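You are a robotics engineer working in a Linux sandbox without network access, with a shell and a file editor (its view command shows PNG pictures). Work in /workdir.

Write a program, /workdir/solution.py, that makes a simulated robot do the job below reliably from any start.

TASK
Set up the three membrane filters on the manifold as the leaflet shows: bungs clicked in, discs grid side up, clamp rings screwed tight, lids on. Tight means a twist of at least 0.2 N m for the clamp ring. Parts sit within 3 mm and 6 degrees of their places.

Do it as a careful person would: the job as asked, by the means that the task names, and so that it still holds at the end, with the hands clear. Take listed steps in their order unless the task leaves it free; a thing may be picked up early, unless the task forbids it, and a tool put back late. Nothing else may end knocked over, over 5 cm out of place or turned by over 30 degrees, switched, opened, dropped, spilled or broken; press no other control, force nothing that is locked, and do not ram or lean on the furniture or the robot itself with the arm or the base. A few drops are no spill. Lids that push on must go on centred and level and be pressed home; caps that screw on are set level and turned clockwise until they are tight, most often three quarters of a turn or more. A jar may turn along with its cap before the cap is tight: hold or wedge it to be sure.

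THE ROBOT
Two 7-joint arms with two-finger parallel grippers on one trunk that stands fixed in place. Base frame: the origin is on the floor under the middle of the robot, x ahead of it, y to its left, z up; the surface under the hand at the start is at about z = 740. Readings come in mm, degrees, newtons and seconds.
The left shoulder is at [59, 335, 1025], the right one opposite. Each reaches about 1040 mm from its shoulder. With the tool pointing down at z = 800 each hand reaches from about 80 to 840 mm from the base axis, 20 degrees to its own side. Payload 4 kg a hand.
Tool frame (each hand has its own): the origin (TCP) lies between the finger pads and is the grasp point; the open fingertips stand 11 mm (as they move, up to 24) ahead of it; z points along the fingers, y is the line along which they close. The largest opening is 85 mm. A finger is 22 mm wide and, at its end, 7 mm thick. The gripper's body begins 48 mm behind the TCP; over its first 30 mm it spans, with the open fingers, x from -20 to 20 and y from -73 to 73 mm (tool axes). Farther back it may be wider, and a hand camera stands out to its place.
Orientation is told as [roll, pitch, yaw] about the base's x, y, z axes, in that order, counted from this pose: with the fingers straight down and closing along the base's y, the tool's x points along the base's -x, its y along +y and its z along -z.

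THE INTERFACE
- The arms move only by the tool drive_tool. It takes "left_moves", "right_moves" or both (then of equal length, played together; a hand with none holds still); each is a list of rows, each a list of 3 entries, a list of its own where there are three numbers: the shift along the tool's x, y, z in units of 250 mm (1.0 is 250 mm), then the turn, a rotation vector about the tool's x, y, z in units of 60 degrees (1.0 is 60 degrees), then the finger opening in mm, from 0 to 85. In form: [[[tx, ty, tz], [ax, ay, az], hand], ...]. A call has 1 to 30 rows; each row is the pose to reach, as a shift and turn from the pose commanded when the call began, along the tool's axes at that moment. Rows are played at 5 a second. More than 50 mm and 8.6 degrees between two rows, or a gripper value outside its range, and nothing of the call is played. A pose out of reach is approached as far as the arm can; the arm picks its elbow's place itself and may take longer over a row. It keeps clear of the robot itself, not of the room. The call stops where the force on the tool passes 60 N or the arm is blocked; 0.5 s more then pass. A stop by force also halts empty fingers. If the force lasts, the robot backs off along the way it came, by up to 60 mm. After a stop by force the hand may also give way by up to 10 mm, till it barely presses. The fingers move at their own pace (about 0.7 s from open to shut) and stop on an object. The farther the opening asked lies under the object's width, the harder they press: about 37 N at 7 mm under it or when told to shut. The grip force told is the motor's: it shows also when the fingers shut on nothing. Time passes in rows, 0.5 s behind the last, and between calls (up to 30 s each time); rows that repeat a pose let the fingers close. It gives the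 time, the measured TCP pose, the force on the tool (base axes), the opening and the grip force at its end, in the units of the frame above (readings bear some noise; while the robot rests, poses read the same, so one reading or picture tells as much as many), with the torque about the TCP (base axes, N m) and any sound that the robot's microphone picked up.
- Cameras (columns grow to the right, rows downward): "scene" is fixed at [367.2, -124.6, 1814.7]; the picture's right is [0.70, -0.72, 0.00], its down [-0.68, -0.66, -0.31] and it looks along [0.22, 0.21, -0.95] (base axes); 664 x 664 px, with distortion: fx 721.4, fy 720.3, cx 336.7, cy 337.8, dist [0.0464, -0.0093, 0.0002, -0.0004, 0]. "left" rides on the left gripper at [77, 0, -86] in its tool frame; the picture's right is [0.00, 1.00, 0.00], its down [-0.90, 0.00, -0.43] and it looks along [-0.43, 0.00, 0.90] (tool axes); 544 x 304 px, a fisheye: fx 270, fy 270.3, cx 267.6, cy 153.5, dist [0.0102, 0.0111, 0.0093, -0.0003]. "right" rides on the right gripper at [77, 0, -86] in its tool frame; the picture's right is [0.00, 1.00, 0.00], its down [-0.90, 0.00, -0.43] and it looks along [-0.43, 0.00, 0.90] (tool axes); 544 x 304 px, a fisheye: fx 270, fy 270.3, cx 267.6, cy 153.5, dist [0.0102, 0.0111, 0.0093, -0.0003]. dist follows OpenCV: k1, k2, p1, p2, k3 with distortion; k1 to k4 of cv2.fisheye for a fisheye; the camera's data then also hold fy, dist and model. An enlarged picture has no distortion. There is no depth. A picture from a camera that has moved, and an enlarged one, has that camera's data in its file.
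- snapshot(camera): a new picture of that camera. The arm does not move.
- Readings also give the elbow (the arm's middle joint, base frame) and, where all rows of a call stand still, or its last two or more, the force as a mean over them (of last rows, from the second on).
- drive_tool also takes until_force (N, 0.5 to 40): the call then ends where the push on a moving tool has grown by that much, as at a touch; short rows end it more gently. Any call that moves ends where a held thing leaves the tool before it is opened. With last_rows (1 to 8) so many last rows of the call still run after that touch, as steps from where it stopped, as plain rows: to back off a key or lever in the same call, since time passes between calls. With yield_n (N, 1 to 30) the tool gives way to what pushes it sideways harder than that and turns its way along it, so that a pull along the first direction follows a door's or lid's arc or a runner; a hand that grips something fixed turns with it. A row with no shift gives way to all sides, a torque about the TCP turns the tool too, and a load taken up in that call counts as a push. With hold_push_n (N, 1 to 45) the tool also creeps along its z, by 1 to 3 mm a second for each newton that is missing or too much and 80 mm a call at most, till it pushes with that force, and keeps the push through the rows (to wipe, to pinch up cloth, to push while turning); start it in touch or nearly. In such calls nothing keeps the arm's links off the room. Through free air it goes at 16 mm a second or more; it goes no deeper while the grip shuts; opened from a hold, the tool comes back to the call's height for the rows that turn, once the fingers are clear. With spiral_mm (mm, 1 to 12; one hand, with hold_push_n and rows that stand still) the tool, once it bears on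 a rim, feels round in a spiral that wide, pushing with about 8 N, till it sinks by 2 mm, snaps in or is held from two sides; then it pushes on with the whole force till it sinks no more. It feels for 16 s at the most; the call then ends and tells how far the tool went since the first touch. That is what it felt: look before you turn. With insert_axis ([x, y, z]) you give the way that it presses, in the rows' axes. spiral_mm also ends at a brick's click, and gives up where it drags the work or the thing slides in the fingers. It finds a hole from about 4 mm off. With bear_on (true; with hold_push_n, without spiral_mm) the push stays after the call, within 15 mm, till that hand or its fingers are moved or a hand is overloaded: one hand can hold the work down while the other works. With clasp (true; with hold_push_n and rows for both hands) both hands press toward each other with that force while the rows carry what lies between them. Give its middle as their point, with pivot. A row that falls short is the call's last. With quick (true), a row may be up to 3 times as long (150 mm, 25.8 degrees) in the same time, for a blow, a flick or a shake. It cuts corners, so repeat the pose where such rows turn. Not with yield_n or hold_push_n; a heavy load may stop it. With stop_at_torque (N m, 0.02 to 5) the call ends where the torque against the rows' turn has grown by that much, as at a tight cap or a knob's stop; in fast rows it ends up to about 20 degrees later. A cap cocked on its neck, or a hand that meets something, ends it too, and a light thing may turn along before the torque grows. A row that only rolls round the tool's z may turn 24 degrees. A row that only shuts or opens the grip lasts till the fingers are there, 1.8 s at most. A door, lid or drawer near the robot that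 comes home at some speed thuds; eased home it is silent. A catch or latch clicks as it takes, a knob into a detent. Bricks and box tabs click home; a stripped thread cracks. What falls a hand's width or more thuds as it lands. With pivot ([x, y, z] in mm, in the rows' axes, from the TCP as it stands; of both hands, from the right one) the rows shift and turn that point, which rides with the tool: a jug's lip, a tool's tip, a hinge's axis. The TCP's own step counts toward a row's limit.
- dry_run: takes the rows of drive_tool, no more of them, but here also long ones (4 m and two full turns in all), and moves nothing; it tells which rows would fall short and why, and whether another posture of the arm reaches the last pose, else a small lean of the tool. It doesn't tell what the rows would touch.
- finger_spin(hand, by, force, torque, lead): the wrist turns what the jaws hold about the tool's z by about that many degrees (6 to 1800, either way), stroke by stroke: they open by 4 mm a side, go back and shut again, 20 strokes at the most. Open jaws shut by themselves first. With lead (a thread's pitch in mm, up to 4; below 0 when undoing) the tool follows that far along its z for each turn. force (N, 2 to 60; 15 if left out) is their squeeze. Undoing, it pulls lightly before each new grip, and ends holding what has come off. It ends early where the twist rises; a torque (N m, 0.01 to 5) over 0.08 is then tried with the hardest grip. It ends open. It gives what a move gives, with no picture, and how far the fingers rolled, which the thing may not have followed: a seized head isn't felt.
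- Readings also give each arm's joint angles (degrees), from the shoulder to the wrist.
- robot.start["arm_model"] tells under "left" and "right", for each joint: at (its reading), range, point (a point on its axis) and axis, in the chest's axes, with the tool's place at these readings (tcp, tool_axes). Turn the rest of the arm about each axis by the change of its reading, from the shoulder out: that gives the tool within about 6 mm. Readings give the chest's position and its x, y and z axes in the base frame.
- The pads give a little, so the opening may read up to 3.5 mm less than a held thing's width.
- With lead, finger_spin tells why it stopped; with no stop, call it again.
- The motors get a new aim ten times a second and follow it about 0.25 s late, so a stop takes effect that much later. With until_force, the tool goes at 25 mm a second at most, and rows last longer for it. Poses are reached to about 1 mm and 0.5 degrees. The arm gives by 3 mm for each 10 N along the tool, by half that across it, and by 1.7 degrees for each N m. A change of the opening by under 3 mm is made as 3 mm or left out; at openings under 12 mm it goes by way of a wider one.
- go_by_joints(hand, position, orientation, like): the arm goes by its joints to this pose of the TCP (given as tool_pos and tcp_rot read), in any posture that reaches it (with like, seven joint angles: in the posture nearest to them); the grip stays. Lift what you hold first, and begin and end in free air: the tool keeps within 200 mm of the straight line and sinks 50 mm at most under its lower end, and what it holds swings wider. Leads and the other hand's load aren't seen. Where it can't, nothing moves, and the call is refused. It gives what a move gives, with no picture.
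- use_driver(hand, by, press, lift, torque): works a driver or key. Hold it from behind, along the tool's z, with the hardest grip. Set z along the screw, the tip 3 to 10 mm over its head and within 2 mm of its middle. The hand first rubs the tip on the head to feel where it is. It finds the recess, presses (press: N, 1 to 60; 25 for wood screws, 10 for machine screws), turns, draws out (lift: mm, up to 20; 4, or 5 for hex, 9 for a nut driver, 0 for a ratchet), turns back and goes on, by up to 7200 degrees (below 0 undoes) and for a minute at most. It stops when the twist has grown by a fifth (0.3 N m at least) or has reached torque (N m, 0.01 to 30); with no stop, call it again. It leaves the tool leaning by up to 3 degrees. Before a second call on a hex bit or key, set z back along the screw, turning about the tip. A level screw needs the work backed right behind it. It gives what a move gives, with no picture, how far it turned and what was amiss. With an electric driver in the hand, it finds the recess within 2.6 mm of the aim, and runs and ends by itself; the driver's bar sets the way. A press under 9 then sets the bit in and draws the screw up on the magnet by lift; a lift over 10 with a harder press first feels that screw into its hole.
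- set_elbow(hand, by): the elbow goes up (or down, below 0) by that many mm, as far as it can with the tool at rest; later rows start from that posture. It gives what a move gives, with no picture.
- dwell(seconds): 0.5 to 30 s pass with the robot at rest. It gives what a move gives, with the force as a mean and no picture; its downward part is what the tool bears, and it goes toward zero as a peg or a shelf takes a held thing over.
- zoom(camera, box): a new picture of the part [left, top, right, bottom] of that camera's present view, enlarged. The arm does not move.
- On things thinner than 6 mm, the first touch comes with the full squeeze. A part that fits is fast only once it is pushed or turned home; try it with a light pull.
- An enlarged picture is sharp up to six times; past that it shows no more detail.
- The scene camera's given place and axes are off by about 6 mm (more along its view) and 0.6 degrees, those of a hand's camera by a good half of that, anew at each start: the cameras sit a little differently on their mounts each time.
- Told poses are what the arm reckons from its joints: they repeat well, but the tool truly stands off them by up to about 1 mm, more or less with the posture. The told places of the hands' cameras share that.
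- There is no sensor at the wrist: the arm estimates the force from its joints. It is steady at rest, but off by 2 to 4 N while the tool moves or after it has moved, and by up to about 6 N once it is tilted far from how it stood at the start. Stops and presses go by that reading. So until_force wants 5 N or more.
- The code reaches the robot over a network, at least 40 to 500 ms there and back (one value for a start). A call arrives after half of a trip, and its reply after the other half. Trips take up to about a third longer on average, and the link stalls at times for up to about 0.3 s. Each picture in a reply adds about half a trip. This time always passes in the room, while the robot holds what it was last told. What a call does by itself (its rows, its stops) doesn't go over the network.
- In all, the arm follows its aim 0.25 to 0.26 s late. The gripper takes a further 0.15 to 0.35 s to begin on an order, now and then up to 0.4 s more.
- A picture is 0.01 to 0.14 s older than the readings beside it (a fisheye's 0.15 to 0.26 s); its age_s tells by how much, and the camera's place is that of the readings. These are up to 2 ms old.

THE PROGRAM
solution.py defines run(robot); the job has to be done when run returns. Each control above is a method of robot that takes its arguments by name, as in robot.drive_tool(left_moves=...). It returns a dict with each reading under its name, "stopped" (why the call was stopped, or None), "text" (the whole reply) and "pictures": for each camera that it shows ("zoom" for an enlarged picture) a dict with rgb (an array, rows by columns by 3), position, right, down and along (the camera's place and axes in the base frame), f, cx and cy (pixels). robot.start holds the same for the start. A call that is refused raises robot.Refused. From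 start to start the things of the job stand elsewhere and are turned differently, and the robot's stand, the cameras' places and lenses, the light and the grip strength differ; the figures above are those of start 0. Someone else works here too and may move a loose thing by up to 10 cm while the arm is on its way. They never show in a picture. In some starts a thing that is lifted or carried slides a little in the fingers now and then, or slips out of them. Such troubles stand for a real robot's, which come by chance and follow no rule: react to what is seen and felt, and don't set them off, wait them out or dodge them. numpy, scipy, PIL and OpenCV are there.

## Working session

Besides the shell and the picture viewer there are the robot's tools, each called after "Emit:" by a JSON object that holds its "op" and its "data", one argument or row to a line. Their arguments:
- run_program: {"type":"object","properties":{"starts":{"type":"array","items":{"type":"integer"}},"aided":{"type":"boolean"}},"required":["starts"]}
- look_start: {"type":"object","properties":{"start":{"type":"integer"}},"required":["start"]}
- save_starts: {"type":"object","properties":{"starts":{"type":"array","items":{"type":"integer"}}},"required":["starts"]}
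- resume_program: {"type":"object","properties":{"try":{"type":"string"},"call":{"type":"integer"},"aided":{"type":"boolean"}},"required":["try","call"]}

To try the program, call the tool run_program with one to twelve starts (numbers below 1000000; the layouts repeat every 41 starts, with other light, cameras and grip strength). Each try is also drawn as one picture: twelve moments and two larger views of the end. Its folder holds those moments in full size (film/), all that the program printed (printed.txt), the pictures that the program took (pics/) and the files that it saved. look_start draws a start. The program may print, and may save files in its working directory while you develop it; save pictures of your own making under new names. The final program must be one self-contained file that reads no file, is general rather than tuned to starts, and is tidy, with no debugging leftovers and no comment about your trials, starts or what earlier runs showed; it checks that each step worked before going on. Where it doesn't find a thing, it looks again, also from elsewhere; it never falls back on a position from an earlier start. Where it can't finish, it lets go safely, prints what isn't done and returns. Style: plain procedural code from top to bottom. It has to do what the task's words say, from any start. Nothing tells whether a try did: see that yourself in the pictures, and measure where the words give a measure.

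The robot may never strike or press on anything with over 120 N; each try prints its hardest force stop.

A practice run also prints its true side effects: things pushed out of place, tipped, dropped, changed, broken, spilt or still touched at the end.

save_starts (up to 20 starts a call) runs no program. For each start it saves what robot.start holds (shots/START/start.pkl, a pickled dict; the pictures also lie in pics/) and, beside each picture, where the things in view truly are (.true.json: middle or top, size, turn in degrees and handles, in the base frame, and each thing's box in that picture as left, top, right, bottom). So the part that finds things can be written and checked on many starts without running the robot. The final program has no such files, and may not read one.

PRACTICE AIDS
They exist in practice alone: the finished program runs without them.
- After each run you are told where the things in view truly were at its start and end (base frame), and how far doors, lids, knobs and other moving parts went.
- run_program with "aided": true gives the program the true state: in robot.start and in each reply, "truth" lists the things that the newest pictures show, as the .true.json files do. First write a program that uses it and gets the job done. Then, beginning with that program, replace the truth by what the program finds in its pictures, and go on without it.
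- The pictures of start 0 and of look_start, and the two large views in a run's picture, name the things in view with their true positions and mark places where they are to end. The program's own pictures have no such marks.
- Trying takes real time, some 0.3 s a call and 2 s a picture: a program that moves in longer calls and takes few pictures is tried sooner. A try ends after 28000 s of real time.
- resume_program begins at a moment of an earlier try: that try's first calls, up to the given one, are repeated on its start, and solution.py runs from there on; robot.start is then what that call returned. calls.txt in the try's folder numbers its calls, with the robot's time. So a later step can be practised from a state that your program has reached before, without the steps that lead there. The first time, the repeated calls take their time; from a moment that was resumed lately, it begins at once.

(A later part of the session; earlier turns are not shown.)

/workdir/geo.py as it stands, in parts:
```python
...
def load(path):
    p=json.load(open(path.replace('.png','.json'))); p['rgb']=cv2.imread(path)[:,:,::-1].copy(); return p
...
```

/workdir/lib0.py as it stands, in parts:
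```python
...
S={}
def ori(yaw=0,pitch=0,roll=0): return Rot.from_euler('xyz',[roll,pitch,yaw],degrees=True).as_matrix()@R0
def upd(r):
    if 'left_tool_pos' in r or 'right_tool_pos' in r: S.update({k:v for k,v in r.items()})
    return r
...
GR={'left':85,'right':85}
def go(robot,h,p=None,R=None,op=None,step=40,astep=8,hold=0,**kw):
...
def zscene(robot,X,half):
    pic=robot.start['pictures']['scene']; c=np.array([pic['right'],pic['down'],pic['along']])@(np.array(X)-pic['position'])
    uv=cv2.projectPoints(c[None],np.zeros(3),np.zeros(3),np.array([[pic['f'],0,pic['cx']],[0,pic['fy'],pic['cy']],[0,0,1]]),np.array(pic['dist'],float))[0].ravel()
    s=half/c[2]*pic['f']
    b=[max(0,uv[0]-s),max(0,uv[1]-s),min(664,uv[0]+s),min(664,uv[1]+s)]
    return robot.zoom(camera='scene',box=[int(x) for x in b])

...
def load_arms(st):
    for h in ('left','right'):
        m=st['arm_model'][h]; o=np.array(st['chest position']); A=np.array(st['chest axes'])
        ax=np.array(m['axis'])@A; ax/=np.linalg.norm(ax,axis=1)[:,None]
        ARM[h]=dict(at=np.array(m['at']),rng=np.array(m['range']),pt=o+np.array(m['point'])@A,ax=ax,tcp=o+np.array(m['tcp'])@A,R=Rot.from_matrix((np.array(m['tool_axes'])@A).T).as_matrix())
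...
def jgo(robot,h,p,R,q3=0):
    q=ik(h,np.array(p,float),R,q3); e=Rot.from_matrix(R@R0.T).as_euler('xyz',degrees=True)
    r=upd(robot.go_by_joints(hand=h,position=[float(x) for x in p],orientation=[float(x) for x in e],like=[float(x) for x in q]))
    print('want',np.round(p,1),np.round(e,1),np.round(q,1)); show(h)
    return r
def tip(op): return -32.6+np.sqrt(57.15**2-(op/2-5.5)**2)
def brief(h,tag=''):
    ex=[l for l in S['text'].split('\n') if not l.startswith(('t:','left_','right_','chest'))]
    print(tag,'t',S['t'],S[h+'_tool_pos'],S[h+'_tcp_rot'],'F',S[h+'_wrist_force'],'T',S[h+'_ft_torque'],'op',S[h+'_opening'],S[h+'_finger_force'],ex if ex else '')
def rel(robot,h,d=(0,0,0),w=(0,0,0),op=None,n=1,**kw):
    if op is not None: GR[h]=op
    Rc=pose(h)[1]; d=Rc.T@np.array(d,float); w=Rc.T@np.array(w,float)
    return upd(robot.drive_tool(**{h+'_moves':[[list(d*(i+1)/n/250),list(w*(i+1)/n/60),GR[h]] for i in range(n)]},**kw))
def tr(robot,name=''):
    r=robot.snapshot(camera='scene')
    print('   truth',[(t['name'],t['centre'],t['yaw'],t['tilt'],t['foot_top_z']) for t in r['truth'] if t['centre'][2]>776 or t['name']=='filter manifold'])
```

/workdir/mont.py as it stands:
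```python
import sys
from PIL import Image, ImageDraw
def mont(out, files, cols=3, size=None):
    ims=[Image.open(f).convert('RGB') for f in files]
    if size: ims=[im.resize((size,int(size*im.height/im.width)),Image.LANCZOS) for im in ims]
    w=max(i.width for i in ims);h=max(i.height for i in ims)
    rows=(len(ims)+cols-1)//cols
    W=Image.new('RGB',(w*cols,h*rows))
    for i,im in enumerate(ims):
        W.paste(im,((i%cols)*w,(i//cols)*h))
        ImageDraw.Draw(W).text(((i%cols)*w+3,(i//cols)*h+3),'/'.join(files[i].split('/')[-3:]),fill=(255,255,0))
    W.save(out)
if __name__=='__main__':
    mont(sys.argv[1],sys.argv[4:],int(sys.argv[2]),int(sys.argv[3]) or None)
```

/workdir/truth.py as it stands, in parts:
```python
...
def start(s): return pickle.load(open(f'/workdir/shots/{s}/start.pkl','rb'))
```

View /workdir/m1.png

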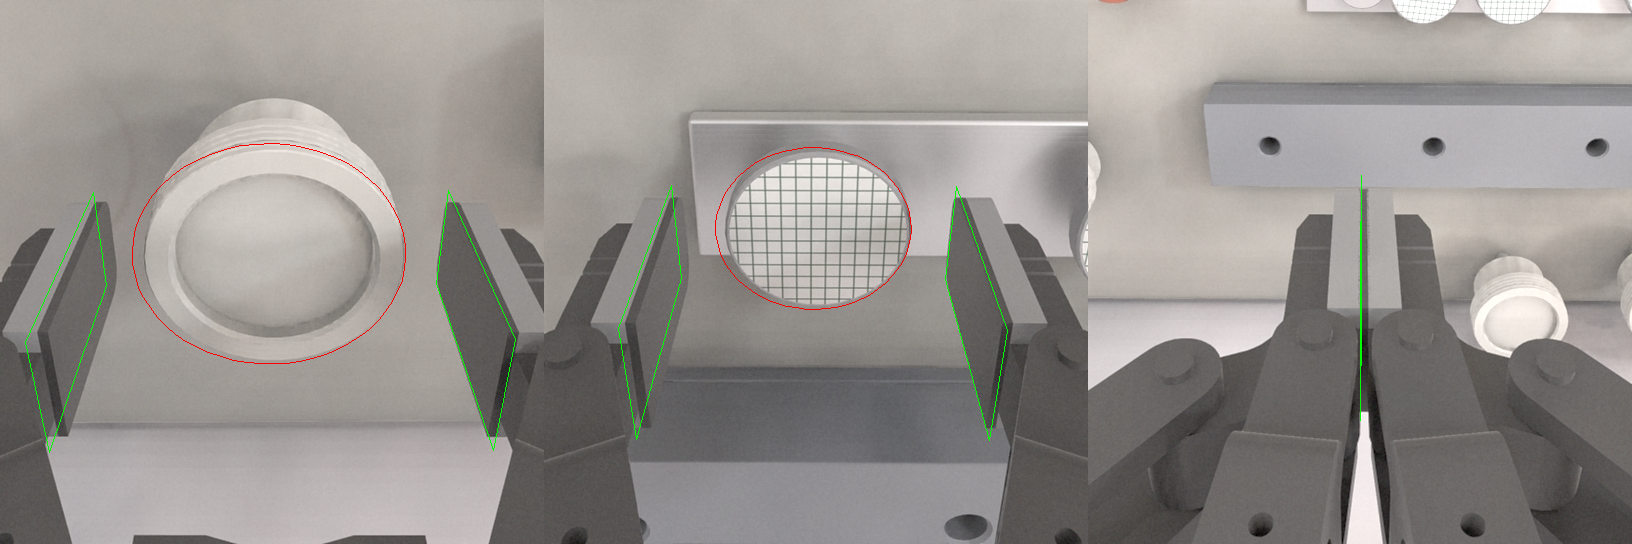

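```bash
cd /workdir; sed -i "s/'right_','chest'))\]/'right_','chest','left joints','right joints'))]/" lib0.py
cat > exp.py <<'E'
def pick(robot,h,xy,ztip,w,R,sq=3):
    z=ztip+tip(w)
    jgo(robot,h,[*xy,980],R)
    go(robot,h,[*xy,z+70],R,op=w+16)
    go(robot,h,[*xy,z],R,step=20,hold=2); go(robot,h,[*xy,z],R); brief(h,'down')
    rel(robot,h,op=w-sq); brief(h,'grip')
    go(robot,h,[*xy,z+20],R,step=10); brief(h,'lift')
    go(robot,h,[*xy,980],R,step=30); brief(h,'lift')
def over(robot,h,xy,z0,R):
    jgo(robot,h,[*xy,980],R)
    go(robot,h,[*xy,z0],R,step=20,hold=2); go(robot,h,[*xy,z0],R); brief(h,'over')
def leave(robot,h,w,xy,z):
    rel(robot,h,op=w+10); brief(h,'open')
    go(robot,h,[*xy,980],step=30)
    zscene(robot,[*xy,z],60); tr(robot)
def show(*a): pass
def run(robot):
    upd(robot.start); load_arms(robot.start)
    h='left'; R=ori(90); s=(570,217)
    jgo(robot,'right',[600,-520,1080],ori(-90))
    jgo(robot,h,[400,280,980],ori(0))
    for op in (0,):
        go(robot,h,[400,280,780],ori(0),op=op); rel(robot,h,(0,0,-30),n=15,until_force=6); brief(h,'touch')
    go(robot,h,[400,280,980])
    pick(robot,h,(403,203),756.5,34,R)
    over(robot,h,s,852,R)
    rel(robot,h,(0,0,-25),n=12,until_force=8); brief(h,'touch')
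    zscene(robot,[*s,820],50)
    for f in (30,38,45):
        rel(robot,h,n=12,hold_push_n=f); brief(h,f'push{f}')
    zscene(robot,[*s,820],50)
    leave(robot,h,34,s,820)
    pick(robot,h,(625,432),782,50,R)
    over(robot,h,s,820+42+21+4,R)
    rel(robot,h,(0,0,-36),n=18,until_force=8); brief(h,'touch')
    zscene(robot,[*s,840],50)
    for f in (15,30):
        rel(robot,h,n=10,hold_push_n=f); brief(h,f'push{f}')
    leave(robot,h,50,s,840)
    pick(robot,h,(467,340),756,38,R,2)
    over(robot,h,s,854+23+8,R)
    rel(robot,h,(0,0,-16),n=12,until_force=5); brief(h,'touch')
    zscene(robot,[*s,854],50)
    leave(robot,h,38,s,857)
    pick(robot,h,(405,133),782,42,R)
    over(robot,h,s,857+42+22.4+6,R)
    rel(robot,h,(0,0,-16),n=12,until_force=5); brief(h,'touch')
    zscene(robot,[*s,870],50)
    leave(robot,h,42,s,880)
E
sed -i "s/    print('want'.*/    pass/" lib0.py; cat lib0.py exp.py > solution.py
```

```text
(no output)
```

Emit:
{"op": "run_program", "data": {
  "starts": [10],
  "aided": true
}}

```text
start 10: the program ran to its end; ended at 155 s after 75 calls; force stops 0; side effects: none; picture: runs/006_start10/film.png
truly, at the start (base frame, mm): filter manifold middle [570.0, 122.0, 774.0], turned -90.0 degrees; filter holder middle [625.0, 432.0, 769.0], turned 151.0 degrees; membrane disc middle [323.0, 340.0, 758.0], turned -90.0 degrees; filter funnel middle [405.0, 133.0, 772.0], turned -175.0 degrees; funnel lid middle [320.0, 122.0, 754.0], turned -180.0 degrees; filter holder middle [381.0, 514.0, 769.0], turned 113.0 degrees; membrane disc middle [395.0, 340.0, 758.0], turned -90.0 degrees; filter funnel middle [474.0, -50.0, 772.0], turned -25.0 degrees; funnel lid middle [474.0, 248.0, 754.0], turned -130.0 degrees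; filter holder middle [300.0, 505.0, 769.0], turned 117.0 degrees; membrane disc middle [467.0, 340.0, 758.0], turned -90.0 degrees; filter funnel middle [509.0, -154.0, 772.0], turned -98.0 degrees; funnel lid middle [475.0, 166.0, 754.0], turned -10.0 degrees; rubber bung middle [317.0, 248.0, 753.0], turned 73.0 degrees; clamp ring middle [380.0, -2.0, 750.0], turned -84.0 degrees; rubber bung middle [403.0, 203.0, 753.0], turned 163.0 degrees
truly, at the end (base frame, mm): filter manifold middle [570.0, 122.0, 774.0], turned -90.0 degrees; filter holder middle [571.0, 217.0, 826.0], turned 146.0 degrees; membrane disc middle [323.0, 340.0, 758.0], turned -90.0 degrees; filter funnel middle [475.0, 95.0, 772.0], turned -171.0 degrees; funnel lid middle [320.0, 122.0, 754.0], turned -180.0 degrees; filter holder middle [381.0, 514.0, 769.0], turned 113.0 degrees; membrane disc middle [395.0, 340.0, 758.0], turned -90.0 degrees; filter funnel middle [474.0, -50.0, 772.0], turned -25.0 degrees; funnel lid middle [474.0, 248.0, 754.0], turned -130.0 degrees; filter holder middle [300.0, 505.0, 769.0], turned 117.0 degrees; membrane disc middle [571.0, 217.0, 854.0], turned -90.0 degrees; filter funnel middle [509.0, -154.0, 772.0], turned -98.0 degrees; funnel lid middle [475.0, 166.0, 754.0], turned -10.0 degrees; rubber bung middle [317.0, 248.0, 753.0], turned 73.0 degrees; clamp ring middle [380.0, -2.0, 750.0], turned -84.0 degrees; rubber bung middle [571.0, 217.0, 808.0], turned 153.0 degrees
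-0.6, 0.9, 1.4] T [-0.19, 0.02, 0.14] op 60.0 0.1 
   truth [('filter manifold', [570.0, 122.0, 774.0], -90.0, 0, [740.0, 808.0]), ('filter holder', [571.0, 217.0, 826.0], 146.0, 0, [797.0, 855.0]), ('rubber bung', [571.0, 217.0, 808.0], 153.0, 0, [795.0, 821.0])]
down t 110.8 [467.4, 339.2, 779.8] [-0.1, -0.2, 89.7] F [-1.1, 0.9, 1.2] T [-0.32, -0.01, -0.02] op 54.0 0.1 
grip t 112.2 [467.0, 340.1, 779.6] [0.0, -0.1, 89.9] F [-1.1, 1.4, 2.0] T [-0.38, -0.09, -0.02] op 38.0 16.7 
lift t 113.5 [467.0, 339.9, 798.6] [0.0, -0.1, 89.9] F [-0.2, 1.3, 0.5] T [-0.35, -0.04, -0.15] op 38.0 16.6 
lift t 116.5 [467.6, 340.1, 979.2] [0.0, -0.1, 89.9] F [-1.2, 1.0, 0.1] T [-0.29, 0.04, 0.03] op 38.0 16.7 
over t 122.5 [570.3, 217.1, 884.3] [0.0, -0.1, 89.9] F [0.3, 1.2, -0.6] T [-0.28, 0.05, 0.09] op 38.0 16.6 
touch t 124.9 [570.6, 217.0, 878.1] [0.0, -0.1, 89.9] F [-0.6, 2.0, 1.5] T [-0.49, -0.02, 0.13] op 38.0 16.3 ["stopped in row 8 (left hand): the force on the tool changed by as much as was asked; the commanded pose now lies on the row's line, as far along as the tool got"]
open t 126.9 [570.6, 217.0, 878.1] [0.0, -0.1, 89.9] F [-0.6, 2.0, 0.9] T [-0.49, 0.0, 0.11] op 47.6 0.1 
   truth [('filter manifold', [570.0, 122.0, 774.0], -90.0, 0, [740.0, 808.0]), ('filter holder', [571.0, 217.0, 826.0], 146.0, 0, [797.0, 855.0]), ('membrane disc', [571.0, 217.0, 854.0], -90.0, 0, [851.0, 857.0]), ('rubber bung', [571.0, 217.0, 808.0], 153.0, 0, [795.0, 821.0])]
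down t 137.3 [405.8, 132.4, 804.3] [-0.3, 0.0, 89.8] F [-0.3, 0.0, 0.6] T [-0.04, 0.07, 0.01] op 57.6 0.1 
grip t 138.7 [405.9, 132.4, 804.5] [-0.4, 0.0, 89.8] F [-0.1, 0.0, 0.5] T [-0.02, 0.08, 0.01] op 38.8 0.0 
lift t 140.0 [404.9, 132.9, 824.5] [0.1, -0.1, 89.8] F [1.8, 1.0, -0.2] T [-0.36, 0.32, -0.06] op 38.8 0.0 
lift t 142.0 [404.8, 133.3, 980.5] [-0.1, 0.0, 90.4] F [0.2, 1.2, 0.5] T [-0.25, 0.06, 0.17] op 38.8 0.1 
over t 147.1 [569.5, 217.6, 927.9] [0.1, 0.0, 89.8] F [-0.2, 2.0, 0.1] T [-0.41, -0.02, 0.1] op 38.8 0.0 
touch t 150.3 [569.6, 217.5, 911.6] [0.1, 0.0, 89.8] F [0.2, 0.6, 1.3] T [-0.22, 0.09, 0.06] op 38.8 0.0 
open t 152.3 [569.8, 217.5, 911.5] [0.1, 0.0, 89.8] F [0.3, 0.5, 1.2] T [-0.22, 0.08, 0.05] op 51.6 0.1 
   truth [('filter manifold', [570.0, 122.0, 774.0], -90.0, 0, [740.0, 808.0]), ('filter holder', [571.0, 217.0, 826.0], 146.0, 0, [797.0, 855.0]), ('membrane disc', [571.0, 217.0, 854.0], -90.0, 0, [851.0, 857.0]), ('rubber bung', [571.0, 217.0, 808.0], 153.0, 0, [795.0, 821.0])]
```

```bash
cd /workdir; D=$(ls -d runs/* | tail -1); head -24 $D/printed.txt | cut -c1-260; python3 mont.py m1.png 5 400 $(ls $D/pics/*zoom.png)
```

```text
touch t 25.6 [399.8, 279.6, 764.1] [0.0, 0.0, 0.3] F [-0.3, 1.5, 1.1] T [-0.33, -0.01, 0.08] op 0.0 46.8 ["stopped in row 11 (left hand): the force on the tool changed by as much as was asked; the commanded pose now lies on the row's line, as far along as the 
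down t 38.2 [403.2, 203.1, 780.0] [0.1, 0.4, 90.0] F [-0.4, 1.4, 1.0] T [-0.34, -0.07, 0.05] op 49.6 0.1 
grip t 39.7 [403.3, 203.1, 780.1] [0.1, 0.4, 90.0] F [-0.5, 1.5, 1.4] T [-0.35, -0.1, 0.05] op 33.5 7.6 
lift t 41.0 [402.5, 202.8, 800.3] [0.0, -0.1, 90.0] F [-0.1, 1.0, -0.5] T [-0.29, 0.14, -0.18] op 33.5 8.2 
lift t 43.7 [402.7, 203.1, 979.1] [-0.2, 0.0, 90.0] F [-0.1, 1.1, 0.3] T [-0.23, -0.15, -0.03] op 33.5 8.7 
over t 50.6 [570.1, 217.3, 851.6] [0.1, 0.0, 90.0] F [-0.3, 1.0, 0.2] T [-0.35, 0.08, 0.0] op 33.5 7.9 
touch t 53.8 [570.2, 217.2, 835.1] [0.1, 0.0, 90.0] F [0.4, 0.9, 1.6] T [-0.24, 0.15, 0.21] op 34.8 18.6 ["stopped in row 12 (left hand): the force on the tool changed by as much as was asked; the commanded pose now lies on the row's line, as far along as the 
push30 t 57.6 [570.5, 216.6, 812.4] [0.0, 0.1, 90.0] F [-9.9, 3.3, 30.8] T [-0.27, 0.43, 0.0] op 34.0 16.7 
push38 t 60.8 [570.4, 216.6, 812.4] [-0.1, 0.1, 90.0] F [-12.7, 3.9, 39.3] T [-0.23, 0.52, -0.01] op 34.0 17.0 
push45 t 64.1 [570.5, 216.6, 812.3] [-0.1, 0.1, 90.0] F [-14.5, 4.5, 44.6] T [-0.26, 0.58, 0.01] op 34.0 18.1 
open t 66.9 [570.4, 216.5, 812.5] [0.0, 0.0, 89.9] F [0.0, 1.3, 0.7] T [-0.31, 0.05, 0.06] op 43.6 0.0 
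   truth [('filter manifold', [570.0, 122.0, 774.0], -90.0, 0, [740.0, 808.0]), ('rubber bung', [570.0, 217.0, 808.0], 157.0, 0, [795.0, 821.0])]
down t 77.5 [625.0, 432.0, 803.0] [0.0, -0.1, 90.4] F [0.6, 0.0, -0.5] T [-0.2, 0.19, 0.07] op 65.6 0.0 
grip t 79.0 [625.6, 432.6, 803.4] [0.0, 0.2, 90.3] F [0.4, 1.1, 1.3] T [-0.32, 0.13, 0.05] op 49.6 15.5 
lift t 80.2 [624.2, 431.5, 823.0] [0.0, 0.2, 90.3] F [1.2, 0.4, -0.2] T [-0.28, 0.18, -0.1] op 49.6 16.5 
lift t 82.3 [624.7, 431.4, 979.7] [-0.1, -0.2, 89.8] F [-0.4, 0.0, 0.1] T [-0.04, 0.05, 0.09] op 49.6 16.8 
over t 87.9 [570.8, 217.8, 886.2] [0.1, 0.0, 90.4] F [-0.2, 1.2, 0.0] T [-0.38, -0.05, 0.15] op 49.6 17.0 
touch t 92.1 [570.8, 217.3, 860.8] [0.1, 0.0, 90.4] F [-0.9, 0.8, 1.3] T [-0.19, 0.06, 0.13] op 49.6 17.2 ["stopped in row 17 (left hand): the force on the tool changed by as much as was asked; the commanded pose now lies on the row's line, as far along as the
push15 t 95.5 [571.0, 217.1, 859.4] [0.0, 0.0, 90.4] F [-5.2, 2.2, 14.6] T [-0.25, 0.1, 0.17] op 49.2 16.5 
push30 t 99.0 [570.3, 216.2, 825.4] [0.1, 0.2, 90.2] F [-6.3, 1.9, 21.8] T [-0.2, 0.51, 0.12] op 50.8 15.9 
open t 100.9 [570.6, 216.5, 824.4] [0.1, 0.1, 90.2] F [-0.6, 0.9, 1.4] T [-0.19, 0.02, 0.14] op 60.0 0.1 
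   truth [('filter manifold', [570.0, 122.0, 774.0], -90.0, 0, [740.0, 808.0]), ('filter holder', [571.0, 217.0, 826.0], 146.0, 0, [797.0, 855.0]), ('rubber bung', [571.0, 217.0, 808.0], 153.0, 0, [795.0, 821.0])]
down t 110.8 [467.4, 339.2, 779.8] [-0.1, -0.2, 89.7] F [-1.1, 0.9, 1.2] T [-0.32, -0.01, -0.02] op 54.0 0.1 
grip t 112.2 [467.0, 340.1, 779.6] [0.0, -0.1, 89.9] F [-1.1, 1.4, 2.0] T [-0.38, -0.09, -0.02] op 38.0 16.7 
```

View /workdir/m1.png

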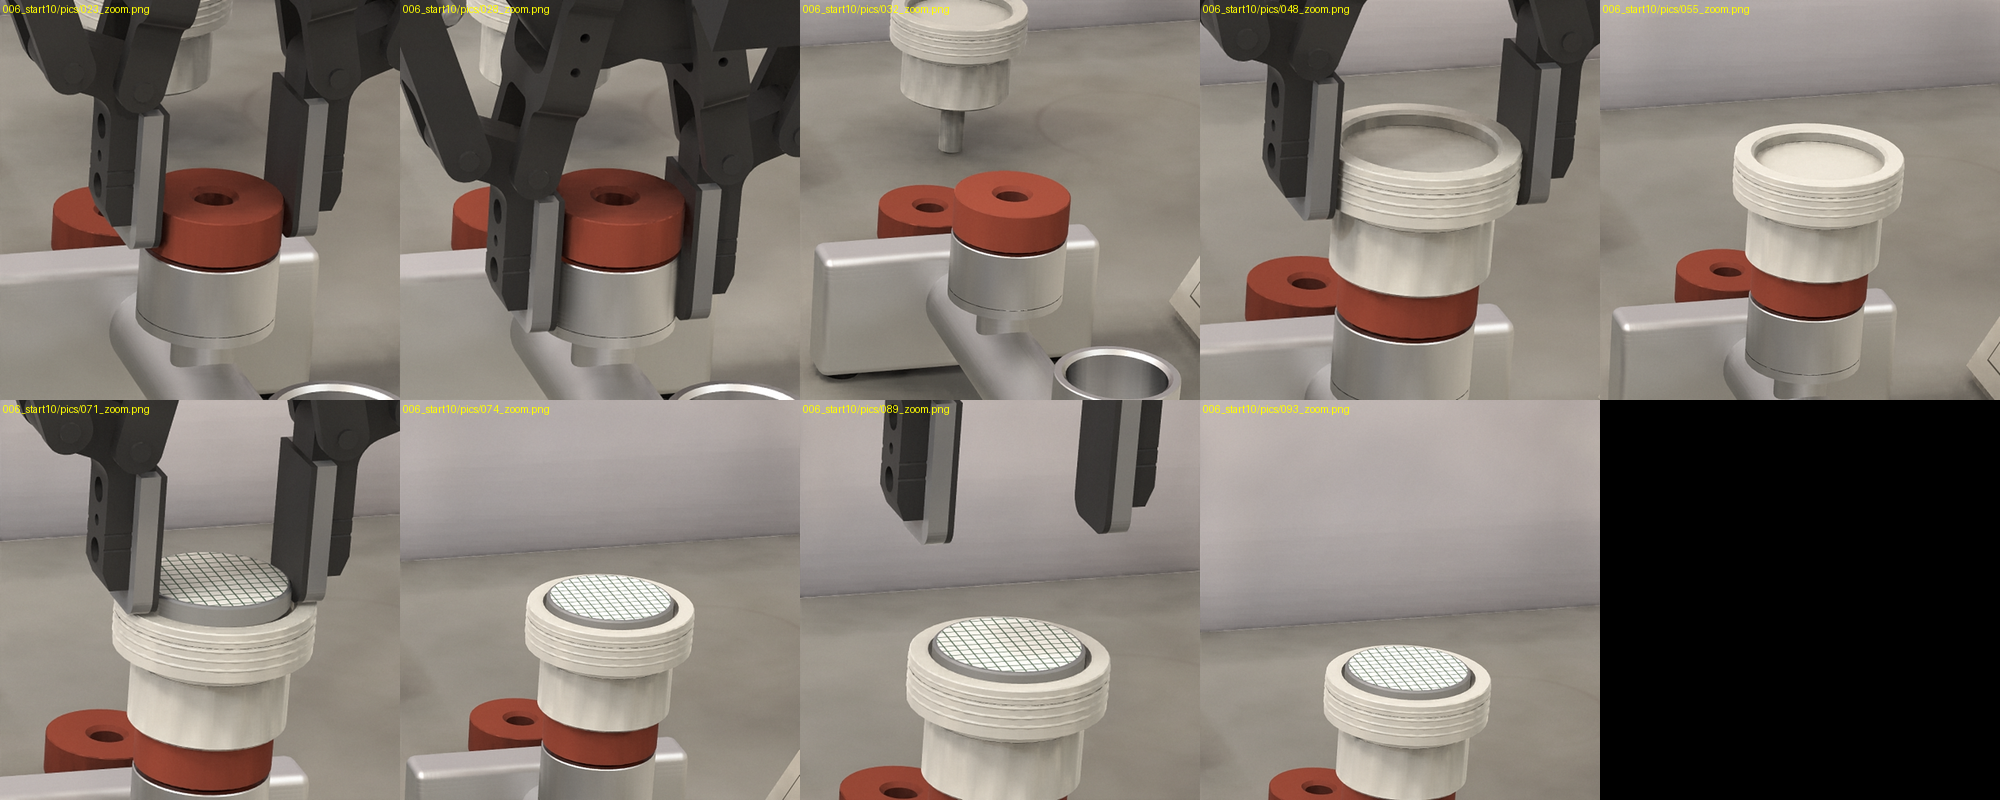

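```bash
cd /workdir; sed -n 17,30p runs/006_start10/calls.txt | tr '\n' ';'
python3 - <<'E'
import re
s=open('exp.py').read()
s=s[:s.index('def run(')]+'''
def run(robot):
    import pickle
    st=pickle.load(open('/workdir/shots/10/start.pkl','rb')); load_arms(st)
    upd(robot.dwell(seconds=0.5)); robot.start.update({k:st[k] for k in ('pictures','left_tcp_rot','left_tool_pos','right_tcp_rot','right_tool_pos')})
    h='left'; R=ori(90); s=(570,217); GR[h]=44
    go(robot,h,[*s,870],R,op=44); go(robot,h,[*s,850],R,op=0,hold=4); brief(h)
    rel(robot,h,(0,0,-10),n=10,until_force=5); brief(h,'touch')
    for i in range(11):
        rel(robot,h,(0,0,-2.7),n=3); brief(h,str(i))
        if S['stopped']: break
    zscene(robot,[*s,820],40)
    go(robot,h,[*s,900],R); tr(robot)
    go(robot,h,[*s,900],R,op=50,hold=4); go(robot,h,[*s,835],R); rel(robot,h,op=30); brief(h,'grip')
    for i in range(4):
        rel(robot,h,(0,0,2),n=2); brief(h,'pull')
    rel(robot,h,op=50);go(robot,h,[*s,900],R); tr(robot)
'''
open('exp.py','w').write(s)
E
cat lib0.py exp.py > solution.py
```

```text
17 54.2 s zoom;18 57.6 s drive_tool;19 60.8 s drive_tool;20 64.1 s drive_tool;21 64.4 s zoom;22 66.9 s drive_tool;23 68.9 s drive_tool;24 69.2 s zoom;25 70.0 s snapshot;26 72.5 s go_by_joints;27 74.4 s drive_tool;28 76.5 s drive_tool;29 77.5 s drive_tool;30 79.0 s drive_tool;
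```

Emit:
{"op": "resume_program", "data": {
  "try": "runs/006_start10",
  "call": 23,
  "aided": true
}}

```text
start 10: the program ran to its end; ended at 109 s after 28 calls; force stops 0; side effects: none; picture: runs/007_start10/film.png
truly, at the start (base frame, mm): filter manifold middle [570.0, 122.0, 774.0], turned -90.0 degrees; filter holder middle [625.0, 432.0, 769.0], turned 151.0 degrees; membrane disc middle [323.0, 340.0, 758.0], turned -90.0 degrees; filter funnel middle [405.0, 133.0, 772.0], turned -175.0 degrees; funnel lid middle [320.0, 122.0, 754.0], turned -180.0 degrees; filter holder middle [381.0, 514.0, 769.0], turned 113.0 degrees; membrane disc middle [395.0, 340.0, 758.0], turned -90.0 degrees; filter funnel middle [474.0, -50.0, 772.0], turned -25.0 degrees; funnel lid middle [474.0, 248.0, 754.0], turned -130.0 degrees; filter holder middle [300.0, 505.0, 769.0], turned 117.0 degrees; membrane disc middle [467.0, 340.0, 758.0], turned -90.0 degrees; filter funnel middle [509.0, -154.0, 772.0], turned -98.0 degrees; funnel lid middle [475.0, 166.0, 754.0], turned -10.0 degrees; rubber bung middle [317.0, 248.0, 753.0], turned 73.0 degrees; clamp ring middle [380.0, -2.0, 750.0], turned -84.0 degrees; rubber bung middle [403.0, 203.0, 753.0], turned 163.0 degrees
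truly, at the end (base frame, mm): filter manifold middle [569.0, 123.0, 774.0], turned -90.0 degrees; filter holder middle [625.0, 432.0, 769.0], turned 151.0 degrees; membrane disc middle [323.0, 340.0, 758.0], turned -90.0 degrees; filter funnel middle [475.0, 95.0, 772.0], turned -171.0 degrees; funnel lid middle [320.0, 122.0, 754.0], turned -180.0 degrees; filter holder middle [381.0, 514.0, 769.0], turned 113.0 degrees; membrane disc middle [395.0, 340.0, 758.0], turned -90.0 degrees; filter funnel middle [474.0, -50.0, 772.0], turned -25.0 degrees; funnel lid middle [474.0, 248.0, 754.0], turned -130.0 degrees; filter holder middle [300.0, 505.0, 769.0], turned 117.0 degrees; membrane disc middle [467.0, 340.0, 758.0], turned -90.0 degrees; filter funnel middle [509.0, -154.0, 772.0], turned -98.0 degrees; funnel lid middle [475.0, 166.0, 754.0], turned -10.0 degrees; rubber bung middle [317.0, 248.0, 753.0], turned 73.0 degrees; clamp ring middle [380.0, -2.0, 750.0], turned -84.0 degrees; rubber bung middle [570.0, 218.0, 807.0], turned 156.0 degrees
 t 74.0 [570.4, 216.3, 850.3] [0.0, 0.0, 90.4] F [-0.3, 0.1, 1.2] T [-0.24, 0.08, 0.04] op 0.0 46.7 
touch t 76.4 [569.9, 216.4, 845.4] [0.0, 0.0, 90.4] F [-0.4, 0.3, 2.2] T [-0.33, 0.1, 0.07] op 0.0 48.3 ["stopped in row 7 (left hand): the force on the tool changed by as much as was asked; the commanded pose now lies on the row's line, as far along as the tool got"]
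0 t 77.9 [570.3, 216.3, 845.3] [-0.1, 0.0, 90.4] F [-1.9, 0.9, 7.1] T [-0.35, 0.12, 0.07] op 0.0 47.8 
1 t 79.3 [570.4, 216.3, 845.3] [-0.1, -0.1, 90.4] F [-3.1, 1.3, 10.5] T [-0.34, 0.18, 0.07] op 0.0 47.6 
2 t 80.8 [570.3, 216.3, 845.2] [-0.1, -0.1, 90.4] F [-4.9, 1.8, 15.6] T [-0.34, 0.23, 0.06] op 0.0 47.9 
3 t 82.2 [570.3, 216.3, 845.2] [-0.2, -0.1, 90.4] F [-6.6, 2.2, 20.8] T [-0.31, 0.29, 0.06] op 0.0 48.0 
4 t 83.7 [570.3, 216.3, 845.1] [-0.2, -0.1, 90.4] F [-7.7, 2.5, 24.2] T [-0.3, 0.32, 0.06] op 0.0 47.7 
5 t 85.1 [570.3, 216.3, 845.1] [-0.2, -0.1, 90.4] F [-9.5, 2.9, 29.5] T [-0.28, 0.36, 0.06] op 0.0 47.6 
6 t 86.5 [570.3, 216.3, 845.0] [-0.2, -0.1, 90.4] F [-11.1, 3.5, 34.3] T [-0.26, 0.42, 0.05] op 0.0 47.6 
7 t 88.0 [570.1, 216.4, 844.0] [-0.2, -0.1, 90.4] F [-11.8, 3.9, 36.4] T [-0.3, 0.5, 0.09] op 0.0 47.7 ['heard: snap']
8 t 89.5 [570.1, 216.4, 844.0] [-0.3, -0.1, 90.4] F [-12.6, 4.1, 41.4] T [-0.29, 0.56, 0.08] op 0.0 47.8 
9 t 90.9 [570.1, 216.4, 844.0] [-0.4, -0.1, 90.4] F [-14.4, 4.5, 46.7] T [-0.26, 0.6, 0.08] op 0.0 47.6 
10 t 92.3 [570.1, 216.4, 844.0] [-0.4, -0.1, 90.4] F [-15.5, 4.9, 49.7] T [-0.27, 0.61, 0.08] op 0.0 47.9 
   truth [('filter manifold', [570.0, 122.0, 774.0], -90.0, 0, [740.0, 808.0]), ('rubber bung', [570.0, 217.0, 807.0], 157.0, 0, [794.0, 820.0])]
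grip t 99.1 [570.5, 216.5, 835.2] [-0.1, -0.2, 89.9] F [3.0, 1.2, 0.8] T [-0.36, 0.09, 0.12] op 34.4 23.2 
pull t 100.3 [570.5, 216.5, 835.2] [-0.1, -0.2, 90.0] F [4.3, 0.7, -2.9] T [-0.35, 0.07, 0.11] op 34.4 23.1 
pull t 101.6 [570.2, 216.6, 835.2] [-0.1, -0.2, 90.0] F [4.2, 0.3, -6.2] T [-0.34, -0.09, 0.16] op 34.4 23.3 
pull t 102.8 [569.3, 217.0, 835.3] [0.1, -0.2, 90.0] F [2.8, 0.9, -10.0] T [-0.36, -0.15, 0.17] op 34.4 23.2 
pull t 104.1 [568.3, 216.7, 836.3] [0.4, -0.3, 90.0] F [-0.2, 0.5, -15.2] T [-0.27, 0.1, 0.03] op 34.4 22.9 
   truth [('filter manifold', [569.0, 123.0, 774.0], -90.0, 0, [740.0, 808.0]), ('rubber bung', [570.0, 218.0, 807.0], 156.0, 0, [794.0, 820.0])]
```

```bash
cd /workdir; python3 - <<'E'
s=open('exp.py').read()
s=s[:s.index('def run(')]+'''
def init(robot,n):
    import pickle
    st=pickle.load(open(f'/workdir/shots/{n}/start.pkl','rb')); load_arms(st)
    upd(robot.dwell(seconds=0.5)); robot.start.update({k:st[k] for k in ('pictures','left_tcp_rot','left_tool_pos','right_tcp_rot','right_tool_pos')})
def run(robot):
    init(robot,10)
    h='left'; R=ori(90); s=(570.3,217); GR[h]=44
    go(robot,h,[*s,870],R,op=44); go(robot,h,[*s,848],R,op=0,hold=4); brief(h)
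    rel(robot,h,n=20,hold_push_n=45); brief(h,'push')
    go(robot,h,[*s,980],R)
    pick(robot,h,(625,432),782,50,R)
    over(robot,h,s,820+42+21+4,R)
    rel(robot,h,(0,0,-36),n=18,until_force=8); brief(h,'touch')
    for i in range(3):
        rel(robot,h,(0,0,-2.5),n=2); brief(h,'press')
    rel(robot,h,(0,0,6),n=2); brief(h,'unpress')
    for i in range(3):
        rel(robot,h,w=(0,0,-10),n=3); brief(h,'twist')
    leave(robot,h,50,s,840)
    pick(robot,h,(467,340),756,38,R,2)
    over(robot,h,s,854+23+8,R)
    rel(robot,h,(0,0,-16),n=12,until_force=5); brief(h,'touch')
    leave(robot,h,38,s,857)
    pick(robot,h,(475,95),782,42,R)
    over(robot,h,s,857+42+22.4+6,R)
    rel(robot,h,(0,0,-16),n=12,until_force=5); brief(h,'touch')
    zscene(robot,[*s,870],50)
    leave(robot,h,42,s,880)
    pick(robot,h,(380,-2),751,57,R)
    over(robot,h,s,925+11+19.7,R)
    rel(robot,h,(0,0,-100),n=25,until_force=5); brief(h,'touch')
    zscene(robot,[*s,880],60)
    for i in range(3):
        rel(robot,h,(0,0,-2),n=2); brief(h,'press')
    zscene(robot,[*s,880],60)
'''
open('exp.py','w').write(s)
E
sed -i "s/ex=\[l for l/ex=[l[:60] for l/" lib0.py
cat lib0.py exp.py > solution.py
```

```text
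(no output)
```

Emit:
{"op": "resume_program", "data": {
  "try": "runs/006_start10",
  "call": 23,
  "aided": true
}}

```text
start 10: the program ran to its end; ended at 190 s after 74 calls; force stops 0; side effects: mf ring0 is still touched; picture: runs/008_start10/film.png
truly, at the start (base frame, mm): filter manifold middle [570.0, 122.0, 774.0], turned -90.0 degrees; filter holder middle [625.0, 432.0, 769.0], turned 151.0 degrees; membrane disc middle [323.0, 340.0, 758.0], turned -90.0 degrees; filter funnel middle [405.0, 133.0, 772.0], turned -175.0 degrees; funnel lid middle [320.0, 122.0, 754.0], turned -180.0 degrees; filter holder middle [381.0, 514.0, 769.0], turned 113.0 degrees; membrane disc middle [395.0, 340.0, 758.0], turned -90.0 degrees; filter funnel middle [474.0, -50.0, 772.0], turned -25.0 degrees; funnel lid middle [474.0, 248.0, 754.0], turned -130.0 degrees; filter holder middle [300.0, 505.0, 769.0], turned 117.0 degrees; membrane disc middle [467.0, 340.0, 758.0], turned -90.0 degrees; filter funnel middle [509.0, -154.0, 772.0], turned -98.0 degrees; funnel lid middle [475.0, 166.0, 754.0], turned -10.0 degrees; rubber bung middle [317.0, 248.0, 753.0], turned 73.0 degrees; clamp ring middle [380.0, -2.0, 750.0], turned -84.0 degrees; rubber bung middle [403.0, 203.0, 753.0], turned 163.0 degrees
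truly, at the end (base frame, mm): filter manifold middle [570.0, 122.0, 774.0], turned -90.0 degrees; filter holder middle [571.0, 217.0, 825.0], turned 115.0 degrees; membrane disc middle [323.0, 340.0, 758.0], turned -90.0 degrees; filter funnel middle [571.0, 217.0, 886.0], turned -176.0 degrees; funnel lid middle [320.0, 122.0, 754.0], turned -180.0 degrees; filter holder middle [381.0, 514.0, 769.0], turned 113.0 degrees; membrane disc middle [395.0, 340.0, 758.0], turned -90.0 degrees; filter funnel middle [474.0, -50.0, 772.0], turned -25.0 degrees; funnel lid middle [474.0, 248.0, 754.0], turned -130.0 degrees; filter holder middle [300.0, 505.0, 769.0], turned 117.0 degrees; filter funnel middle [509.0, -154.0, 772.0], turned -98.0 degrees; funnel lid middle [475.0, 166.0, 754.0], turned -10.0 degrees; rubber bung middle [317.0, 248.0, 753.0], turned 73.0 degrees; clamp ring middle [572.0, 218.0, 905.0], turned -86.0 degrees; rubber bung middle [570.0, 217.0, 807.0], turned 157.0 degrees; clamp ring middle [384.0, -110.0, 750.0], turned -154.0 degrees
[570.7, 216.9, 877.2] [0.0, 0.0, 90.1] F [0.9, 0.7, 1.2] T [-0.21, 0.13, 0.0] op 47.6 0.0 
   truth [('filter manifold', [570.0, 122.0, 774.0], -90.0, 0, [740.0, 808.0]), ('filter holder', [570.0, 217.0, 825.0], 116.0, 0, [796.0, 854.0]), ('membrane disc', [571.0, 217.0, 853.0], -90.0, 0, [850.0, 856.0]), ('rubber bung', [570.0, 217.0, 807.0], 157.0, 0, [794.0, 820.0])]
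down t 146.2 [475.0, 95.3, 804.1] [-0.1, 0.0, 90.1] F [0.5, 1.6, 1.1] T [-0.24, 0.03, 0.14] op 57.6 0.1 
grip t 147.8 [474.9, 95.3, 804.2] [-0.1, 0.0, 89.6] F [0.2, 1.7, 0.1] T [-0.2, 0.01, 0.1] op 43.6 24.7 
lift t 149.4 [475.6, 94.3, 824.8] [0.4, 0.0, 90.1] F [0.1, 0.3, -0.4] T [-0.28, 0.15, -0.15] op 43.6 24.8 
lift t 151.6 [474.4, 95.0, 980.6] [-0.1, -0.2, 90.0] F [-1.0, 0.9, 0.4] T [-0.28, -0.15, -0.14] op 43.2 22.8 
over t 156.5 [570.4, 217.3, 927.2] [0.0, 0.2, 90.0] F [0.6, 2.3, -0.6] T [-0.34, 0.17, 0.05] op 43.2 22.8 
touch t 159.3 [570.7, 217.2, 918.6] [0.0, 0.1, 90.0] F [0.6, 0.8, 2.4] T [-0.27, 0.17, 0.08] op 43.2 23.2 ['stopped in row 10 (left hand): the force on the tool changed']
open t 161.3 [570.7, 217.2, 918.6] [0.0, 0.1, 90.0] F [0.7, 0.8, 2.1] T [-0.24, 0.17, 0.08] op 52.8 0.0 
   truth [('filter manifold', [570.0, 122.0, 774.0], -90.0, 0, [740.0, 808.0]), ('filter holder', [570.0, 217.0, 825.0], 116.0, 0, [796.0, 854.0]), ('filter funnel', [571.0, 218.0, 886.0], -175.0, 0, [854.0, 918.0]), ('rubber bung', [570.0, 217.0, 807.0], 157.0, 0, [794.0, 820.0])]
down t 171.3 [379.9, -1.8, 770.3] [-0.2, 0.0, 90.0] F [-1.5, 1.5, 1.1] T [-0.35, -0.18, 0.15] op 73.6 0.0 
grip t 173.0 [380.0, -1.7, 770.4] [0.3, -0.1, 90.0] F [-0.2, 2.6, 0.2] T [-0.56, -0.02, 0.1] op 58.4 21.8 
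lift t 174.4 [380.3, -1.6, 791.3] [-0.1, 0.4, 90.0] F [1.1, 1.8, 0.5] T [-0.31, 0.07, -0.11] op 58.4 22.1 
lift t 176.7 [379.4, -2.6, 979.7] [-0.1, -0.4, 90.0] F [0.2, 0.7, -0.2] T [-0.08, 0.09, 0.09] op 58.4 21.8 
over t 182.2 [570.2, 216.5, 955.6] [0.0, 0.1, 89.9] F [0.0, 0.4, 1.2] T [-0.14, -0.1, 0.08] op 58.4 21.9 
touch t 185.0 [571.1, 216.9, 924.9] [-0.1, 0.0, 90.0] F [0.0, 1.2, 3.1] T [-0.17, 0.01, 0.22] op 58.0 21.1 ['stopped in row 10 (left hand): the force on the tool changed']
press t 186.8 [570.9, 217.0, 924.8] [-0.3, 0.0, 90.0] F [-0.1, 1.2, 5.1] T [-0.18, -0.17, 0.25] op 58.0 20.7 
press t 188.0 [571.1, 217.0, 924.8] [-0.3, 0.0, 90.0] F [-0.3, 1.4, 7.7] T [-0.19, -0.07, 0.28] op 58.0 20.8 
press t 189.3 [571.3, 216.9, 924.6] [-0.5, 0.0, 90.0] F [-1.2, 1.1, 9.3] T [-0.14, -0.1, 0.3] op 58.0 21.2
```

```bash
cd /workdir; D=$(ls -d runs/* | tail -1); head -26 $D/printed.txt | cut -c1-220; tail -3 $D/calls.txt; python3 mont.py m1.png 3 500 $(ls $D/pics/*zoom.png | tail -6)
```

```text
 t 74.0 [570.2, 216.3, 849.1] [0.0, -0.1, 90.4] F [-0.5, 0.0, 0.5] T [-0.21, 0.03, -0.02] op 0.0 46.7 
push t 79.0 [571.0, 216.1, 844.1] [-0.5, -0.1, 90.4] F [-12.9, 4.5, 45.6] T [-0.25, 0.53, 0.09] op 0.0 48.2 ['heard: snap']
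down t 89.0 [624.8, 432.7, 803.6] [0.3, 0.0, 89.6] F [-0.8, 0.9, -1.3] T [-0.26, -0.02, -0.07] op 66.0 0.1 
grip t 90.5 [624.8, 432.9, 804.1] [0.3, 0.0, 89.7] F [-0.4, 0.9, -1.7] T [-0.27, 0.08, -0.05] op 49.6 16.6 
lift t 91.7 [625.3, 430.9, 822.7] [-0.2, -0.3, 90.2] F [0.1, 0.1, 0.7] T [-0.19, 0.11, 0.02] op 49.6 16.2 
lift t 93.8 [624.7, 433.3, 979.8] [0.1, 0.1, 89.8] F [0.3, 0.8, -0.1] T [-0.19, 0.16, 0.03] op 49.6 16.3 
over t 99.2 [570.3, 217.1, 887.3] [0.1, 0.1, 89.7] F [1.0, 2.1, -0.1] T [-0.4, 0.22, 0.14] op 49.6 16.7 
touch t 101.3 [570.3, 217.1, 881.9] [0.1, 0.1, 89.8] F [-0.6, 1.1, 1.2] T [-0.25, 0.05, 0.1] op 49.6 15.9 ['stopped in row 6 (left hand): the force on the tool changed ']
press t 102.5 [570.4, 217.0, 882.1] [0.1, 0.1, 89.8] F [-1.5, 1.3, 4.5] T [-0.24, 0.06, 0.1] op 49.6 15.9 
press t 103.7 [570.3, 217.0, 881.9] [0.0, 0.1, 89.8] F [-2.9, 1.8, 9.4] T [-0.24, 0.16, 0.09] op 49.6 16.3 
press t 105.0 [570.7, 217.1, 881.4] [0.0, 0.1, 89.8] F [-3.2, 2.0, 11.8] T [-0.24, 0.16, 0.08] op 49.6 15.9 
unpress t 106.8 [570.9, 217.2, 880.2] [0.0, 0.1, 89.8] F [-0.4, 0.9, -0.3] T [-0.18, 0.05, 0.03] op 49.6 16.0 
twist t 108.2 [570.9, 217.4, 880.2] [0.0, 0.0, 80.1] F [-0.3, 1.4, 0.2] T [-0.29, 0.13, 0.0] op 49.6 17.1 
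twist t 109.7 [570.9, 217.1, 880.3] [0.0, -0.1, 69.9] F [-0.1, 1.1, 0.4] T [-0.39, 0.0, 0.0] op 49.6 17.0 
twist t 111.1 [570.9, 217.1, 880.4] [-0.1, -0.1, 59.9] F [-0.4, 1.2, 0.7] T [-0.31, -0.09, -0.02] op 49.6 16.3 
open t 112.6 [570.9, 217.0, 880.3] [-0.1, -0.1, 59.9] F [-0.3, 1.4, 1.3] T [-0.32, -0.07, -0.02] op 60.4 0.1 
   truth [('filter manifold', [570.0, 122.0, 774.0], -90.0, 0, [740.0, 808.0]), ('filter holder', [570.0, 217.0, 825.0], 116.0, 0, [796.0, 854.0]), ('rubber bung', [570.0, 217.0, 807.0], 157.0, 0, [794.0, 820.0])]
down t 122.2 [467.7, 340.0, 779.0] [-0.2, 0.1, 90.0] F [0.7, 0.3, 0.4] T [-0.31, 0.07, 0.15] op 54.5 0.0 
grip t 123.7 [467.5, 340.4, 779.0] [-0.3, -0.4, 89.9] F [-0.9, 1.9, 0.8] T [-0.46, -0.15, 0.13] op 38.0 15.7 
lift t 124.9 [466.5, 340.1, 798.8] [0.3, 0.0, 89.9] F [0.0, 1.0, 0.4] T [-0.22, 0.05, -0.07] op 38.0 16.3 
lift t 127.3 [467.1, 340.2, 980.3] [0.2, 0.0, 90.0] F [1.1, 1.8, 0.4] T [-0.66, 0.22, -0.03] op 38.0 16.2 
over t 132.7 [570.6, 217.2, 885.1] [0.0, 0.0, 90.1] F [0.3, 1.5, 0.1] T [-0.4, 0.06, 0.16] op 38.0 15.1 
touch t 135.5 [570.8, 217.0, 877.2] [0.0, 0.0, 90.1] F [1.1, 0.7, 1.8] T [-0.2, 0.15, 0.01] op 38.0 15.5 ['stopped in row 10 (left hand): the force on the tool changed']
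open t 136.9 [570.7, 216.9, 877.2] [0.0, 0.0, 90.1] F [0.9, 0.7, 1.2] T [-0.21, 0.13, 0.0] op 47.6 0.0 
   truth [('filter manifold', [570.0, 122.0, 774.0], -90.0, 0, [740.0, 808.0]), ('filter holder', [570.0, 217.0, 825.0], 116.0, 0, [796.0, 854.0]), ('membrane disc', [571.0, 217.0, 853.0], -90.0, 0, [850.0, 856.0]), ('ru
down t 146.2 [475.0, 95.3, 804.1] [-0.1, 0.0, 90.1] F [0.5, 1.6, 1.1] T [-0.24, 0.03, 0.14] op 57.6 0.1 
95 188.0 s drive_tool
96 189.3 s drive_tool
97 189.7 s zoom
```

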